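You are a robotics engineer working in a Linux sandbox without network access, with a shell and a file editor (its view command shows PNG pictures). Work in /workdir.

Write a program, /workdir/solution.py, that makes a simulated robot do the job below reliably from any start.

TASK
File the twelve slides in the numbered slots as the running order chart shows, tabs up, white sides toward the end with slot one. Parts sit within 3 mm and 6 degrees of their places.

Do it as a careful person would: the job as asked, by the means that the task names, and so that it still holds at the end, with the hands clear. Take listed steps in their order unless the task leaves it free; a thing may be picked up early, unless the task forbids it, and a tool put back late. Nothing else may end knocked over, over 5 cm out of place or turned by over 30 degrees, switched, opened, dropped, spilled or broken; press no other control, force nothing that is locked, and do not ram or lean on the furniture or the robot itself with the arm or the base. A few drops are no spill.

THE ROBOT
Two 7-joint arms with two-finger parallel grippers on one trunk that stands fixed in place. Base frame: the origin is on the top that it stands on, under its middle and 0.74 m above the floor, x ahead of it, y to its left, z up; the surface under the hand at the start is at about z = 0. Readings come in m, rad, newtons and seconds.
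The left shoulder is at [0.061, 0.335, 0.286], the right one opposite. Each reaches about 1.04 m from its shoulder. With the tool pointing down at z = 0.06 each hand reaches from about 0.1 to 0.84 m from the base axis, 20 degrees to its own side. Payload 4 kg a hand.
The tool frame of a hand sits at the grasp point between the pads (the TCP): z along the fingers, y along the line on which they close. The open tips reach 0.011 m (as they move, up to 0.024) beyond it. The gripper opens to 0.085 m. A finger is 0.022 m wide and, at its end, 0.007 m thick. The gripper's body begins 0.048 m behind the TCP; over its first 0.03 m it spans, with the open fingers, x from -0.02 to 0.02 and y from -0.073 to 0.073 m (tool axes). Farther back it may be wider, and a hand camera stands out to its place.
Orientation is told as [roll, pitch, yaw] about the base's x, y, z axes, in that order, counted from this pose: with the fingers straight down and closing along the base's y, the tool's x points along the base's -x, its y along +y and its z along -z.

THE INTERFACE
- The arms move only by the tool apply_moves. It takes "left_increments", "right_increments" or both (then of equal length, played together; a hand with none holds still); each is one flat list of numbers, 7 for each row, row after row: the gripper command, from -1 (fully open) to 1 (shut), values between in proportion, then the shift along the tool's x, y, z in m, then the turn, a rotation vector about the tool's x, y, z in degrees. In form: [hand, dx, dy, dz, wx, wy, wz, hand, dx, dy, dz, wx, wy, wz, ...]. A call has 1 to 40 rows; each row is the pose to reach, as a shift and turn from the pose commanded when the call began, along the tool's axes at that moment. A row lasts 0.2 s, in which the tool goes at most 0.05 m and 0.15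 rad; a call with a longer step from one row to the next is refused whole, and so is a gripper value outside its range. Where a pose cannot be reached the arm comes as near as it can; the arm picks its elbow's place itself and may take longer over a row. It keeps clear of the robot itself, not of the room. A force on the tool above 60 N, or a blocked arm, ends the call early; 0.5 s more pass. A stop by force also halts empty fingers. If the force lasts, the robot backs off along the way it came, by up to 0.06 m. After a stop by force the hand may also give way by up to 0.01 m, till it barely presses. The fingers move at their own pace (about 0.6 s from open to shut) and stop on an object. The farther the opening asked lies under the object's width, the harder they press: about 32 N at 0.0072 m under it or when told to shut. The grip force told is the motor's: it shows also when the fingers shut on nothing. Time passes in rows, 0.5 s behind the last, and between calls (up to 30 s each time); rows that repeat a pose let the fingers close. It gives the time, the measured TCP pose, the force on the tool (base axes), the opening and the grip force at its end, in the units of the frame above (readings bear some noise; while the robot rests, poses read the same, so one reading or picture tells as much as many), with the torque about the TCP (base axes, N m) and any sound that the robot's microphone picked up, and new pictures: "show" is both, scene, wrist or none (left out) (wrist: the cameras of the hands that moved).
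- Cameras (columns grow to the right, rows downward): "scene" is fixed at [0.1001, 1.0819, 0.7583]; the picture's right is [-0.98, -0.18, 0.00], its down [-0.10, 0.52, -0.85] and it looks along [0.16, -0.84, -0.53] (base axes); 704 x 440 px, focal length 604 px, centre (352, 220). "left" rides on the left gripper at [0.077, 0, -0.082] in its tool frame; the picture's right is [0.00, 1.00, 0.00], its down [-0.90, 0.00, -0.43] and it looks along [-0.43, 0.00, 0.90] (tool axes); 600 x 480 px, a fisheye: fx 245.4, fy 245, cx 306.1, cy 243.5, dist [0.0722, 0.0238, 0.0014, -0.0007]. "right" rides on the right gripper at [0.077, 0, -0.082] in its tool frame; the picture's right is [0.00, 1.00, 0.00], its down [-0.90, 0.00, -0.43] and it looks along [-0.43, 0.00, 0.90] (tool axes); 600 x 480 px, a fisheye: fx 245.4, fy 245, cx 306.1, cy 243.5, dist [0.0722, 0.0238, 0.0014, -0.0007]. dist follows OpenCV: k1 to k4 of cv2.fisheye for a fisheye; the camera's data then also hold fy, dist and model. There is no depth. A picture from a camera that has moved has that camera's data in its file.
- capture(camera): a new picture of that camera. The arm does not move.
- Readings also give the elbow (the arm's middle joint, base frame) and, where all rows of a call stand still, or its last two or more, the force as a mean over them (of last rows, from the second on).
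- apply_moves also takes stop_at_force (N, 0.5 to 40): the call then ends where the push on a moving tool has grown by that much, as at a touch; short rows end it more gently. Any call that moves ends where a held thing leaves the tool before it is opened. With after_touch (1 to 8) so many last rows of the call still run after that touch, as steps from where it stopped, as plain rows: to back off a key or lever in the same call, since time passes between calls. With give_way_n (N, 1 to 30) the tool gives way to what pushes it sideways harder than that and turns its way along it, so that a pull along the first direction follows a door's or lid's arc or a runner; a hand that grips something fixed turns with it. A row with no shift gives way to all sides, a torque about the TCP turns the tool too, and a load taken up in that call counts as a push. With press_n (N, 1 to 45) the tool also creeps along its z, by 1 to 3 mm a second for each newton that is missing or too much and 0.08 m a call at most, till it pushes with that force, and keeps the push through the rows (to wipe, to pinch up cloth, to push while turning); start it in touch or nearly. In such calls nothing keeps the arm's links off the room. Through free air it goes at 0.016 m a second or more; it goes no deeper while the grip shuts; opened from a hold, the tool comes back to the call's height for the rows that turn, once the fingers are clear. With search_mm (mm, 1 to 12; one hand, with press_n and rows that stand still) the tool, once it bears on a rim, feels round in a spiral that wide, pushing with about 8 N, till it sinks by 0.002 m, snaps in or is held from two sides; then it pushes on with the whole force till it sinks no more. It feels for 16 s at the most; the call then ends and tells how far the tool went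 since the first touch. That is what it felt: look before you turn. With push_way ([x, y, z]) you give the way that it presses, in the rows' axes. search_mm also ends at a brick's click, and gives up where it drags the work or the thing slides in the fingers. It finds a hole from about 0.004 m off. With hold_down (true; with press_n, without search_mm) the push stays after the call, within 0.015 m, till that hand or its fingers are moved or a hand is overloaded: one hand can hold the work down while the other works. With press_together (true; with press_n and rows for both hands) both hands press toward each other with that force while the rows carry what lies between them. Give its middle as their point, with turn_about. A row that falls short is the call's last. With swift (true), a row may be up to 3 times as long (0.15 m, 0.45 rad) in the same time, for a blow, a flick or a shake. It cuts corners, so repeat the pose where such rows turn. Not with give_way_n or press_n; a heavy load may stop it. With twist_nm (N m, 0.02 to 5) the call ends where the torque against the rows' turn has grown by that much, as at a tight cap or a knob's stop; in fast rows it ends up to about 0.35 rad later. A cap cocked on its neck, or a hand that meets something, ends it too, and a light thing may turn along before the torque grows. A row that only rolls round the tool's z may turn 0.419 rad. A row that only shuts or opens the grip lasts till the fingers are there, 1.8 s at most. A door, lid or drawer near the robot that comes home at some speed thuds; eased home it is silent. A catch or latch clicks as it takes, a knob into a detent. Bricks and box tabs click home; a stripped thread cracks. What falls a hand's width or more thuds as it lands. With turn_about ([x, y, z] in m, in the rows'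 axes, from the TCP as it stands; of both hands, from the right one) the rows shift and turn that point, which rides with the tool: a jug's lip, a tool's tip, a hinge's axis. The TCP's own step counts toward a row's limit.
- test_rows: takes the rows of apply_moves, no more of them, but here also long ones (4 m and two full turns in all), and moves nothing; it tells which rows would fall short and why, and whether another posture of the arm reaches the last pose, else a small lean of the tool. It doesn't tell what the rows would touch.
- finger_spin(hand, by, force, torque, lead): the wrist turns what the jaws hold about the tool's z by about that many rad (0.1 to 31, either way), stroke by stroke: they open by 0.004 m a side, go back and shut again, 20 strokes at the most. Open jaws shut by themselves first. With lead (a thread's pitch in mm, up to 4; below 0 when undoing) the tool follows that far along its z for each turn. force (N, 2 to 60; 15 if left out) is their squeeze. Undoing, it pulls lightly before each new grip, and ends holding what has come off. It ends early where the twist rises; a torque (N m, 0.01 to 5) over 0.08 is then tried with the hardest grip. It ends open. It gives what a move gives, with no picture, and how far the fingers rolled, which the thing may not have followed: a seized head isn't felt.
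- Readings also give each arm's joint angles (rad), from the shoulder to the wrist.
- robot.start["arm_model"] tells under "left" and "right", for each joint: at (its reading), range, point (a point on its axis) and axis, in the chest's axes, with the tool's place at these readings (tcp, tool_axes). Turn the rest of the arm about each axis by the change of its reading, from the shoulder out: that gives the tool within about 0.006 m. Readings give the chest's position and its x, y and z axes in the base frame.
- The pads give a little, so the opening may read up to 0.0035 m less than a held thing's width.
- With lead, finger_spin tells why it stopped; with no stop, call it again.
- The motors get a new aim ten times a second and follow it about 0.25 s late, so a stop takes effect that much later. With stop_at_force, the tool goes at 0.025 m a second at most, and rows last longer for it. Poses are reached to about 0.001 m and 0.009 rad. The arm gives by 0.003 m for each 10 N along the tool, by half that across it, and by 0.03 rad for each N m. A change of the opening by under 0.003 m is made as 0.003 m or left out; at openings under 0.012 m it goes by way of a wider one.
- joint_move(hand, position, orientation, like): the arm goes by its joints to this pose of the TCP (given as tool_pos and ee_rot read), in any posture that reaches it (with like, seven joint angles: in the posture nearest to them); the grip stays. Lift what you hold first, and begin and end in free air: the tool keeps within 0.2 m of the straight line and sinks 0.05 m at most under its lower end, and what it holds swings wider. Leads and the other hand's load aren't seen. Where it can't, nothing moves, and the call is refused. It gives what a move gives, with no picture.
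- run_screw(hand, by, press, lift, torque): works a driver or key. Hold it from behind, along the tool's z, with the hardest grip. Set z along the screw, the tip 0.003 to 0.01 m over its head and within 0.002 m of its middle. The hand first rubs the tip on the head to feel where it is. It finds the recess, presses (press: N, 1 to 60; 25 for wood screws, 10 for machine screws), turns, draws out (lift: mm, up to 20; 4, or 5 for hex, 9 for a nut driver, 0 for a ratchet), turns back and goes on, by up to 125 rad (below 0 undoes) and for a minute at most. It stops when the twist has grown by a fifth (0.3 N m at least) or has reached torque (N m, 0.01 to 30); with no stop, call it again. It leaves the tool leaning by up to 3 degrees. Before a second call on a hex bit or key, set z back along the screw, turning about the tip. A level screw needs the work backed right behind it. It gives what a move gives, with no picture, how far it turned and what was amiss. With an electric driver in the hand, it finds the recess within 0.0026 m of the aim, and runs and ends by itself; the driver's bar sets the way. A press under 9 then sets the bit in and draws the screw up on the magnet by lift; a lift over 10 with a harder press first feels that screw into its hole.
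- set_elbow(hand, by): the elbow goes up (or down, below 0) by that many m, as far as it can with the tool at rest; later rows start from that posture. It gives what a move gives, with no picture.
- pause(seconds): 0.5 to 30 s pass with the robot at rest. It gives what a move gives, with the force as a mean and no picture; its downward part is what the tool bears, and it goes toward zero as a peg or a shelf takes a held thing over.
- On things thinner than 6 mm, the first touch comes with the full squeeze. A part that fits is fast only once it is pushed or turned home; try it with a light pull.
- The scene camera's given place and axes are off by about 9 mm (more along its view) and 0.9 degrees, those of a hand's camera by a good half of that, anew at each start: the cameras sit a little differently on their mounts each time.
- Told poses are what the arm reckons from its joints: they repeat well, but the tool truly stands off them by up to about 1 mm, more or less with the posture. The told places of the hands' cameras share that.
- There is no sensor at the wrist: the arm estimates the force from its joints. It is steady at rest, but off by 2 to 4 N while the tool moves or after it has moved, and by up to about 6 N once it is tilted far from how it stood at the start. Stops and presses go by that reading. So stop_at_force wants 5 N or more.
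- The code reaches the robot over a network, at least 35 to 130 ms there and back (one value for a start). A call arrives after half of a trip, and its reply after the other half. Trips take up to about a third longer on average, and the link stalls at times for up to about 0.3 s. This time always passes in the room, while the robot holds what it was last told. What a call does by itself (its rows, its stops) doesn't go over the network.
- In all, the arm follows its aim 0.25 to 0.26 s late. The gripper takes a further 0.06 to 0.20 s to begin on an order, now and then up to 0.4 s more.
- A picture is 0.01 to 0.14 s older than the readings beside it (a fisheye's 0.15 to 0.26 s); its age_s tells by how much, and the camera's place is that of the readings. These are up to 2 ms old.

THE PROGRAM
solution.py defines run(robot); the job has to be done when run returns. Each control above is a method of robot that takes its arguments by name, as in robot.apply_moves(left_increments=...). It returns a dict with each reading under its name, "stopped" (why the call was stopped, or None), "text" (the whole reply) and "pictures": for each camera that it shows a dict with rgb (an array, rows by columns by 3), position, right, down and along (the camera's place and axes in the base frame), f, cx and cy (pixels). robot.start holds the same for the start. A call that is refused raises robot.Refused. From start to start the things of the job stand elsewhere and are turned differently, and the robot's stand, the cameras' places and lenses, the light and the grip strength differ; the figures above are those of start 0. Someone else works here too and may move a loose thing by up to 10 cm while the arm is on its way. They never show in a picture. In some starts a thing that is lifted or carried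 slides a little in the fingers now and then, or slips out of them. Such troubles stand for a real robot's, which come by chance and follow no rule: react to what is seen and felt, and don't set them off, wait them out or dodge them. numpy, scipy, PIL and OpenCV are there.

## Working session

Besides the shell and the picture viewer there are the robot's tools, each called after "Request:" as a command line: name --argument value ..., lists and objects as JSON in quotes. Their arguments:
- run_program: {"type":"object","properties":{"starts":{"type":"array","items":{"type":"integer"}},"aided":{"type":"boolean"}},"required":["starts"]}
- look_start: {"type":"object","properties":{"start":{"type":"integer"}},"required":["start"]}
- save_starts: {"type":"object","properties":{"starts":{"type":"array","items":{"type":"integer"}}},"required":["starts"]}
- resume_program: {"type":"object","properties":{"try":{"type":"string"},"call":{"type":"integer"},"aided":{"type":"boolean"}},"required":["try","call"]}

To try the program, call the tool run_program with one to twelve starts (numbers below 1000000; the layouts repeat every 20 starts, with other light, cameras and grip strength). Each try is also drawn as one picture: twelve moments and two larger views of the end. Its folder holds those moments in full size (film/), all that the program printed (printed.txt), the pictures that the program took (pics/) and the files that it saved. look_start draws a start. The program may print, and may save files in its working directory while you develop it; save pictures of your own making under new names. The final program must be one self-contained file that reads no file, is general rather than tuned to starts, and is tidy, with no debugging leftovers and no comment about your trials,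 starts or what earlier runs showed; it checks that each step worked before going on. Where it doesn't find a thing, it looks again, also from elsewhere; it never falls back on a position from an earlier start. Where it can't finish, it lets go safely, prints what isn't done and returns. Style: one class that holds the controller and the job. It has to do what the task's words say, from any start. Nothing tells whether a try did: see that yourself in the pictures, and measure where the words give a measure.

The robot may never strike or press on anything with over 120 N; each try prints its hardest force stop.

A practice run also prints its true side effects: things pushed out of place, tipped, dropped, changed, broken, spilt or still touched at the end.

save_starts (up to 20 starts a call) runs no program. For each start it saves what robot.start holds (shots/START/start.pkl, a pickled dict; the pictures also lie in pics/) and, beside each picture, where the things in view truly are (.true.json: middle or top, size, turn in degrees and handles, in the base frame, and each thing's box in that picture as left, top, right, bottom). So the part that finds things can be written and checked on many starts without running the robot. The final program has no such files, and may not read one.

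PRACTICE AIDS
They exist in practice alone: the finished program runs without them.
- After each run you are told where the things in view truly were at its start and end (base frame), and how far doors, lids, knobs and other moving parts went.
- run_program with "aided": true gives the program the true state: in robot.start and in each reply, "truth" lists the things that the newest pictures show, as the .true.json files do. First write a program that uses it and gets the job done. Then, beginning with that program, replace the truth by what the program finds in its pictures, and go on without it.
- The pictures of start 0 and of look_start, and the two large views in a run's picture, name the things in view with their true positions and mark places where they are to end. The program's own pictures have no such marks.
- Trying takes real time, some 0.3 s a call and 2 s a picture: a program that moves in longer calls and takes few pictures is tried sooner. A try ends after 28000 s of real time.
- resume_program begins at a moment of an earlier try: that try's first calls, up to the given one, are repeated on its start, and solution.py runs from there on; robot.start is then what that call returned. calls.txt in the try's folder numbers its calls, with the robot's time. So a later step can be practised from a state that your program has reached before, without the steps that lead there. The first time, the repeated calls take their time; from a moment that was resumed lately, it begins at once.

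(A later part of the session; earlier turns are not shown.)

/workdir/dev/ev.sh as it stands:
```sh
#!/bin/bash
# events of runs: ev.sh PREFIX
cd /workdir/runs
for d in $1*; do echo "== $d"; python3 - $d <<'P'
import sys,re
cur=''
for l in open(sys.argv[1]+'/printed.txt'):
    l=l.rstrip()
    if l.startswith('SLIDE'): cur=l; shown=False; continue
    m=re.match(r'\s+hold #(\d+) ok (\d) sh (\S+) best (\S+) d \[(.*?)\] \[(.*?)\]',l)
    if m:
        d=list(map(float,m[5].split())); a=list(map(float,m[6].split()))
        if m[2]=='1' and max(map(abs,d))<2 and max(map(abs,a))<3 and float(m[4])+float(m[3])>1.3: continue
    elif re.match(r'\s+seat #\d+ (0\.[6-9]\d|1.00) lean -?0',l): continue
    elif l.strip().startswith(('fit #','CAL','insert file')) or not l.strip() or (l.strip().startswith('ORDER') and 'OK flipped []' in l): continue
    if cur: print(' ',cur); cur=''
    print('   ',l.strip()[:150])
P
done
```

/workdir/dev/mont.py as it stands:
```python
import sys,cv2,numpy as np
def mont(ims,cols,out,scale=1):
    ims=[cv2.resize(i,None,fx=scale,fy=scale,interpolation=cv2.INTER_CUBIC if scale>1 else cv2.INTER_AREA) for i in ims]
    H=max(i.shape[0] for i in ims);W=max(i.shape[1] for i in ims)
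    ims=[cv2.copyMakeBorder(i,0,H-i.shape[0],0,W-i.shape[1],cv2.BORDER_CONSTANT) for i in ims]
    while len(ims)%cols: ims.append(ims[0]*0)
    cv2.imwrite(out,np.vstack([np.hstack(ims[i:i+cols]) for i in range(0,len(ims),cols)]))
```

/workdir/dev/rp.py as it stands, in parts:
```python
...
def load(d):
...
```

```bash
cd /workdir; dev/ev.sh 015 | cut -c1-200
```

```text
== 015_start1
  SLIDE 1 call 53 left white lean 0 t 90
    FORCED DROP row 7
    SOUND ['heard: thud']
    Slide 1 slipped out of the fingers; looking for it.
    inspect #67 guess 0.85 [ 0.347 -0.005 -0.   ] -> 0.90 [ 0.346 -0.007  0.001]
    FOUND call 75 [ 0.3461 -0.0072  0.0014] n [ 0.03 -0.02 -1.  ] up [ 0.73 -0.68  0.04] true [0.347, -0.007, 0.002] yaw -132.0 tilt 90 z [0.0, 0.003] cpu
    PICK call 76 right tool tilt 0 z in slide [ 1. -0.  0.] held True force [1.0, 0.7, 2.6] gap 0.0502
    LAY call 80 True [ 0.42  -0.08   0.002] [ 0.5  -0.87  0.  ] cpu 2
    inspect #87 guess 0.88 [ 0.419 -0.08   0.   ] -> 0.91 [ 0.419 -0.08   0.001]
    FOUND call 94 [ 0.4193 -0.0803  0.0012] n [-0.03  0.01 -1.  ] up [ 0.51 -0.86 -0.02] true [0.42, -0.08, 0.002] yaw -149.0 tilt 90 z [0.0, 0.003] cpu 5
    PICK call 95 right tool tilt 55 z in slide [ 0.57  0.   -0.82] held True force [-1.5, 2.2, 2.8] gap 0.0502
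  SLIDE 2 call 112 right dark lean 0 t 206
    FORCED DROP row 5
    Slide 2 slipped out of the fingers; looking for it.
    inspect #139 guess 0.59 [0.316 0.042 0.031] -> 0.26 [0.319 0.043 0.03 ]
    inspect #149 guess 0.82 [0.269 0.194 0.024] -> 0.85 [0.27  0.194 0.025]
    FOUND call 157 [0.2697 0.1941 0.0245] n [ 0.91  0.42 -0.  ] up [-0.42  0.91  0.  ] true [0.27, 0.195, 0.025] yaw -66.0 tilt 90 z [0.0, 0.05] cpu 40
    PICK call 159 right tool tilt 0 z in slide [-0.  1. -0.] held True force [0.7, 0.8, 0.0] gap 0.0502
    LAY call 163 True [0.26  0.16  0.002] [-1.  0.  0.] cpu 1
    inspect #171 guess 0.83 [ 0.259  0.151 -0.004] -> 0.87 [0.261 0.15  0.002]
    FOUND call 178 [0.2614 0.1496 0.0024] n [-0.06  0.01  1.  ] up [-1.    0.   -0.06] true [0.26, 0.151, 0.002] yaw -90.0 tilt 90 z [0.0, 0.003] cpu 7
    PICK call 180 right tool tilt 46 z in slide [-0.69  0.   -0.72] held True force [1.4, -0.4, 0.8] gap 0.0502
    insert rack 1 flipped call 185
  SLIDE 2 call 197 right dark lean 0 t 436
    seat #198 0.82 lean 4
  SLIDE 3 call 220 right dark lean 0 t 466
    FORCED DROP row 9
    SOUND ['heard: thud']
    Slide 3 slipped out of the fingers; looking for it.
    inspect #235 guess 0.88 [ 0.327 -0.031 -0.004] -> 0.89 [ 0.329 -0.029  0.003]
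    FOUND call 243 [ 0.3288 -0.0293  0.003 ] n [-0.04 -0.03  1.  ] up [-0.91 -0.42 -0.05] true [0.329, -0.03, 0.002] yaw -65.0 tilt 90 z [0.0, 0.003] cpu 
    PICK call 245 left tool tilt 0 z in slide [-1.  0. -0.] held True force [-1.5, 1.0, 3.5] gap 0.0502
    LAY call 249 True [ 0.42  -0.04   0.002] [ 0.5  -0.87  0.  ] cpu 2
    inspect #257 guess 0.86 [ 0.42  -0.04   0.005] -> 0.91 [ 0.42  -0.04   0.002]
    FOUND call 264 [ 0.4197 -0.0404  0.0015] n [-0.01 -0.    1.  ] up [ 0.5  -0.86  0.  ] true [0.421, -0.04, 0.002] yaw 30.0 tilt 90 z [0.0, 0.003] cpu 5
    PICK call 265 right tool tilt 46 z in slide [-0.69  0.   -0.72] held True force [0.5, 1.6, 2.2] gap 0.0502
    insert rack 5  call 270
  SLIDE 3 call 282 right dark lean 0 t 601
    seat #283 0.85 lean 3
  SLIDE 4 call 306 left dark lean 0 t 635
    FORCED DROP row 10
    Slide 4 slipped out of the fingers; looking for it.
    inspect #320 guess 0.63 [ 0.294 -0.085  0.078] -> 0.44 [ 0.286 -0.095  0.086]
    inspect #331 guess 0.76 [0.325 0.084 0.048] -> 0.87 [0.325 0.083 0.047]
    FOUND call 338 [0.3254 0.0832 0.0473] n [0.91 0.36 0.23] up [-0.39  0.51  0.77] true [0.325, 0.084, 0.048] yaw -81.0 tilt 44 z [0.014, 0.082] cpu 10
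    FAIL 4 slide 4 has fallen where it can't be picked up call 338 true [0.325, 0.084, 0.048] yaw -81.0 tilt 44 z [0.014, 0.082]
    Traceback (most recent call last):
    File "solution.py", line 1605, in run
    j = _Dev(r); j.run()
    ~~~~~^^
    File "solution.py", line 1635, in _run
    for k in s.slides[:_N]: s.file_slide(k)
    ~~~~~~~~~~~~^^^
    File "solution.py", line 1626, in _skip
    try: _fs(s, slide)
    ~~~^^^^^^^^^^
    File "solution.py", line 1505, in file_slide
    self.recover(slide)
    ~~~~~~~~~~~~^^^^^^^
    File "solution.py", line 1423, in recover
    raise RuntimeError(f"slide {slide.number + 1} has fallen where it can't be picked up")
    RuntimeError: slide 4 has fallen where it can't be picked up
    cpu 115.3 calls 338
== 015_start2
    joint_move left
  SLIDE 1 call 52 right white lean 0 t 103
    FORCED DROP row 8
    SOUND ['heard: thud']
    Slide 1 slipped out of the fingers; looking for it.
    inspect #70 guess 0.58 [0.108 0.169 0.033] -> 0.63 [0.105 0.176 0.036]
    inspect #81 guess 0.87 [ 0.193 -0.026  0.003] -> 0.88 [ 0.193 -0.026  0.002]
    FOUND call 88 [ 0.1926 -0.0265  0.0019] n [-0.01 -0.01  1.  ] up [-0.57 -0.82 -0.01] true [0.193, -0.027, 0.002] yaw -35.0 tilt 90 z [0.0, 0.003] cpu 
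    PICK call 90 right tool tilt 20 z in slide [-0.94  0.34 -0.  ] held True force [-2.2, 0.4, 3.7] gap 0.05
    LAY call 94 True [ 0.22  -0.04   0.002] [ 0.5  -0.87  0.  ] cpu 1
    inspect #101 guess 0.58 [ 0.42  -0.059  0.075] -> 0.39 [ 0.447 -0.082  0.038]
    inspect #110 guess 0.86 [ 0.221 -0.04   0.002] -> 0.70 [ 0.221 -0.04   0.002]
    FOUND call 117 [ 0.2214 -0.04    0.0021] n [ 0.01 -0.04  1.  ] up [ 0.48 -0.87 -0.04] true [0.221, -0.039, 0.002] yaw 30.0 tilt 90 z [0.0, 0.003] cpu 
    PICK call 118 right tool tilt 46 z in slide [-0.69  0.   -0.72] held True force [-0.4, -1.1, 1.0] gap 0.05
    insert rack 2 flipped call 123
  SLIDE 1 call 135 right white lean 0 t 297
    seat #136 0.63 lean -8
  SLIDE 2 call 158 right white lean 0 t 334
    FORCED DROP row 8
    [168] stop: stopped in row 4 (right hand): the held thing left the tool; the commanded pose is now the measured one
    SOUND ['heard: thud']
    Slide 2 slipped out of the fingers; looking for it.
    inspect #173 guess 0.81 [0.364 0.328 0.014] -> 0.88 [0.364 0.328 0.018]
    FOUND call 180 [0.3643 0.3277 0.0181] n [ 0.06 -0.02 -1.  ] up [ 0.97 -0.23  0.06] true [0.365, 0.328, 0.018] yaw -103.0 tilt 90 z [0.016, 0.019] cpu 
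    FAIL 2 slide 2 has fallen where it can't be picked up call 180 true [0.365, 0.328, 0.018] yaw -103.0 tilt 90 z [0.016, 0.019]
    Traceback (most recent call last):
    File "solution.py", line 1605, in run
    j = _Dev(r); j.run()
    ~~~~~^^
    File "solution.py", line 1635, in _run
    for k in s.slides[:_N]: s.file_slide(k)
    ~~~~~~~~~~~~^^^
    File "solution.py", line 1626, in _skip
    try: _fs(s, slide)
    ~~~^^^^^^^^^^
    File "solution.py", line 1505, in file_slide
    self.recover(slide)
    ~~~~~~~~~~~~^^^^^^^
    File "solution.py", line 1423, in recover
    raise RuntimeError(f"slide {slide.number + 1} has fallen where it can't be picked up")
    RuntimeError: slide 2 has fallen where it can't be picked up
    cpu 51.6 calls 180
== 015_start5
    joint_move right
  SLIDE 1 call 52 left dark lean -10 t 95
    FORCED DROP row 8
    SOUND ['heard: thud']
    Slide 1 slipped out of the fingers; looking for it.
    inspect #70 guess 0.67 [ 0.348 -0.078 -0.012] -> 0.91 [ 0.337 -0.079  0.002]
    FOUND call 77 [ 0.3369 -0.0794  0.0019] n [ 0.02  0.02 -1.  ] up [-0.27  0.96  0.02] true [0.338, -0.079, 0.002] yaw 15.0 tilt 90 z [0.0, 0.003] cpu 1
    PICK call 79 left tool tilt 0 z in slide [1. 0. 0.] held True force [-1.0, -0.9, 3.9] gap 0.05
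    LAY call 83 True [ 0.34  -0.08   0.002] [ 0. -1.  0.] cpu 1
    inspect #91 guess 0.83 [ 0.341 -0.08   0.009] -> 0.89 [ 0.339 -0.081  0.002]
    FOUND call 98 [ 0.3394 -0.0807  0.0017] n [-0.04  0.03 -1.  ] up [-0.01 -1.   -0.03] true [0.34, -0.08, 0.002] yaw -180.0 tilt 90 z [0.0, 0.003] cpu 6
    PICK call 99 right tool tilt 55 z in slide [ 0.57  0.   -0.82] held True force [0.7, -0.8, 4.2] gap 0.05
    hold #105 ok 1 sh 0.92 best 0.87 d [ 0.7  0.5 -2. ] [-0.  -0.9  0.2]
  SLIDE 2 call 116 right dark lean 0 t 247
    FORCED DROP row 8
    SOUND ['heard: thud']
    Slide 2 slipped out of the fingers; looking for it.
    joint_move right
    inspect #135 guess 0.85 [0.246 0.204 0.001] -> 0.86 [0.246 0.204 0.001]
    FOUND call 142 [0.246  0.2041 0.0015] n [ 0.01 -0.03 -1.  ] up [-0.63  0.78 -0.03] true [0.246, 0.204, 0.002] yaw 39.0 tilt 90 z [0.0, 0.003] cpu 12
    PICK call 144 right tool tilt 20 z in slide [0.94 0.   0.34] held True force [1.7, -1.1, 3.1] gap 0.05
    LAY call 149 True [0.18  0.2   0.002] [-1.  0.  0.] cpu 39
    inspect #157 guess 0.64 [ 0.178  0.213 -0.014] -> 0.74 [0.18  0.2   0.002]
    FOUND call 164 [0.1803 0.1999 0.0016] n [ 0.03  0.03 -1.  ] up [-1.   -0.   -0.03] true [0.18, 0.2, 0.002] yaw 90.0 tilt 90 z [0.0, 0.003] cpu 5
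    PICK call 166 right tool tilt 62 z in slide [ 0.47 -0.   -0.88] held True force [-0.6, 0.5, 5.4] gap 0.05
  SLIDE 3 call 207 left white lean 0 t 465
    FORCED DROP row 11
    SOUND ['heard: thud']
    Slide 3 slipped out of the fingers; looking for it.
    inspect #223 guess 0.84 [ 0.187  0.041 -0.022] -> 0.91 [0.205 0.04  0.002]
    FOUND call 230 [0.2054 0.0396 0.0023] n [ 0.03 -0.   -1.  ] up [-0.72 -0.69 -0.02] true [0.205, 0.04, 0.002] yaw 133.0 tilt 90 z [0.0, 0.003] cpu 5
    PICK call 232 left tool tilt 35 z in slide [ 0.82 -0.   -0.57] held True force [0.7, -2.0, 3.6] gap 0.05
    insert rack 5 flipped call 237
  SLIDE 4 call 271 left dark lean -10 t 579
    FORCED DROP row 13
    Slide 4 slipped out of the fingers; looking for it.
    inspect #285 guess 0.66 [0.297 0.155 0.04 ] -> 0.00 [ 0.277  0.163 -0.015]
    inspect #297 guess 0.60 [0.341 0.099 0.022] -> 0.54 [0.34  0.106 0.027]
    inspect #320 guess 0.80 [0.534 0.014 0.044] -> 0.62 [0.531 0.022 0.04 ]
    inspect #342 guess 0.67 [0.341 0.07  0.02 ] -> 0.00 [0.347 0.071 0.016]
    inspect #352 guess 0.71 [0.342 0.071 0.021] -> 0.19 [ 0.327  0.031 -0.008]
    inspect #361 guess 0.59 [0.302 0.162 0.019] -> 0.00 [0.292 0.166 0.015]
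    inspect #370 guess 0.59 [0.345 0.091 0.023] -> 0.35 [0.347 0.094 0.024]
    FAIL 4 slide 4 could not be found call 377 true [0.328, 0.111, 0.023] yaw 29.0 tilt 90 z [0.006, 0.041]
    Traceback (most recent call last):
    File "solution.py", line 1605, in run
    j = _Dev(r); j.run()
    ~~~~~^^
    File "solution.py", line 1635, in _run
    for k in s.slides[:_N]: s.file_slide(k)
    ~~~~~~~~~~~~^^^
    File "solution.py", line 1626, in _skip
    try: _fs(s, slide)
    ~~~^^^^^^^^^^
    File "solution.py", line 1505, in file_slide
    self.recover(slide)
    ~~~~~~~~~~~~^^^^^^^
    File "solution.py", line 1408, in recover
    pose = slide.lies = self.search(slide)
    ~~~~~~~~~~~^^^^^^^
    File "solution.py", line 1587, in search
    t = _tm.process_time(); p = super().search(slide)
    ~~~~~~~~~~~~~~^^^^^^^
    File "solution.py", line 1366, in search
    raise RuntimeError(f"slide {slide.number + 1} could not be found")
    RuntimeError: slide 4 could not be found
    cpu 197.7 calls 377
== 015_start8
    joint_move left
    test: (row 16: the arm would meet the robot's body; short by 0.014 m and 0.122 rad; another posture of the
  SLIDE 1 call 53 right dark lean -19 t 104
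    hold #61 ok 1 sh 0.82 best 0.47 d [0.7 0.1 0.3] [-0.   0.5 -0. ]
    FORCED DROP row 8
    SOUND ['heard: thud, thud']
    Slide 1 slipped out of the fingers; looking for it.
    inspect #67 guess 0.81 [ 0.084  0.038 -0.005] -> 0.86 [0.084 0.04  0.002]
    FOUND call 74 [0.0843 0.0399 0.0021] n [ 0. -0. -1.] up [ 0.99 -0.16  0.01] true [0.084, 0.04, 0.002] yaw -100.0 tilt 90 z [0.0, 0.003] cpu 6
    FAIL 1 slide 1 has fallen where it can't be picked up call 74 true [0.084, 0.04, 0.002] yaw -100.0 tilt 90 z [0.0, 0.003]
    Traceback (most recent call last):
    File "solution.py", line 1605, in run
    j = _Dev(r); j.run()
    ~~~~~^^
    File "solution.py", line 1635, in _run
    for k in s.slides[:_N]: s.file_slide(k)
    ~~~~~~~~~~~~^^^
    File "solution.py", line 1626, in _skip
    try: _fs(s, slide)
    ~~~^^^^^^^^^^
    File "solution.py", line 1505, in file_slide
    self.recover(slide)
    ~~~~~~~~~~~~^^^^^^^
    File "solution.py", line 1423, in recover
    raise RuntimeError(f"slide {slide.number + 1} has fallen where it can't be picked up")
    RuntimeError: slide 1 has fallen where it can't be picked up
    cpu 18.1 calls 74
```

```bash
cd /workdir/dev; cat lay.py | head -30; python3 - <<'E'
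import pickle,cv2
from mont import mont
ims=[]
for d,n in (('015_start1',337),('015_start2',179),('015_start5',285),('015_start5',297),('015_start8',73),('015_start8',70)):
    L=pickle.load(open(f'/workdir/runs/{d}/log.pkl','rb'))
    while L[n][0]!='capture': n-=1
    p=list(L[n][2]['pictures'].values())[0]; im=cv2.imdecode(p['rgb'],1)[...,::-1].copy()
    im=cv2.resize(im[20:330,110:500],None,fx=1.4,fy=1.4); cv2.putText(im,f'{d} {n}',(5,20),0,.7,(0,255,255),2); ims.append(im)
mont(ims,3,'/tmp/m.png')
E
head -5 ../runs/015_start8/calls.txt | cut -c1-150;  sed -n 60,68p ../runs/015_start8/calls.txt | cut -c1-150
```

```text
import json,numpy as np
ORDER='lightning rainbow sunset moon lighthouse mountain oak sailboat dunes barn bridge sunflower'.split()
def layout(s):
    T={}
    for c in ['scene','left','right']:
        for t in json.load(open(f'/workdir/shots/{s%20}/pics/000_{c}.true.json'))['things']: T[t['name']]=t
    return T
1 4.7 s apply_moves
2 10.7 s apply_moves
3 10.8 s capture
4 11.9 s apply_moves
5 17.9 s apply_moves
60 119.2 s apply_moves
61 119.2 s capture
62 119.4 s test_rows
63 122.0 s apply_moves
64 123.2 s apply_moves
65 123.2 s test_rows
66 125.4 s apply_moves
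67 125.5 s capture
68 129.3 s test_rows
```

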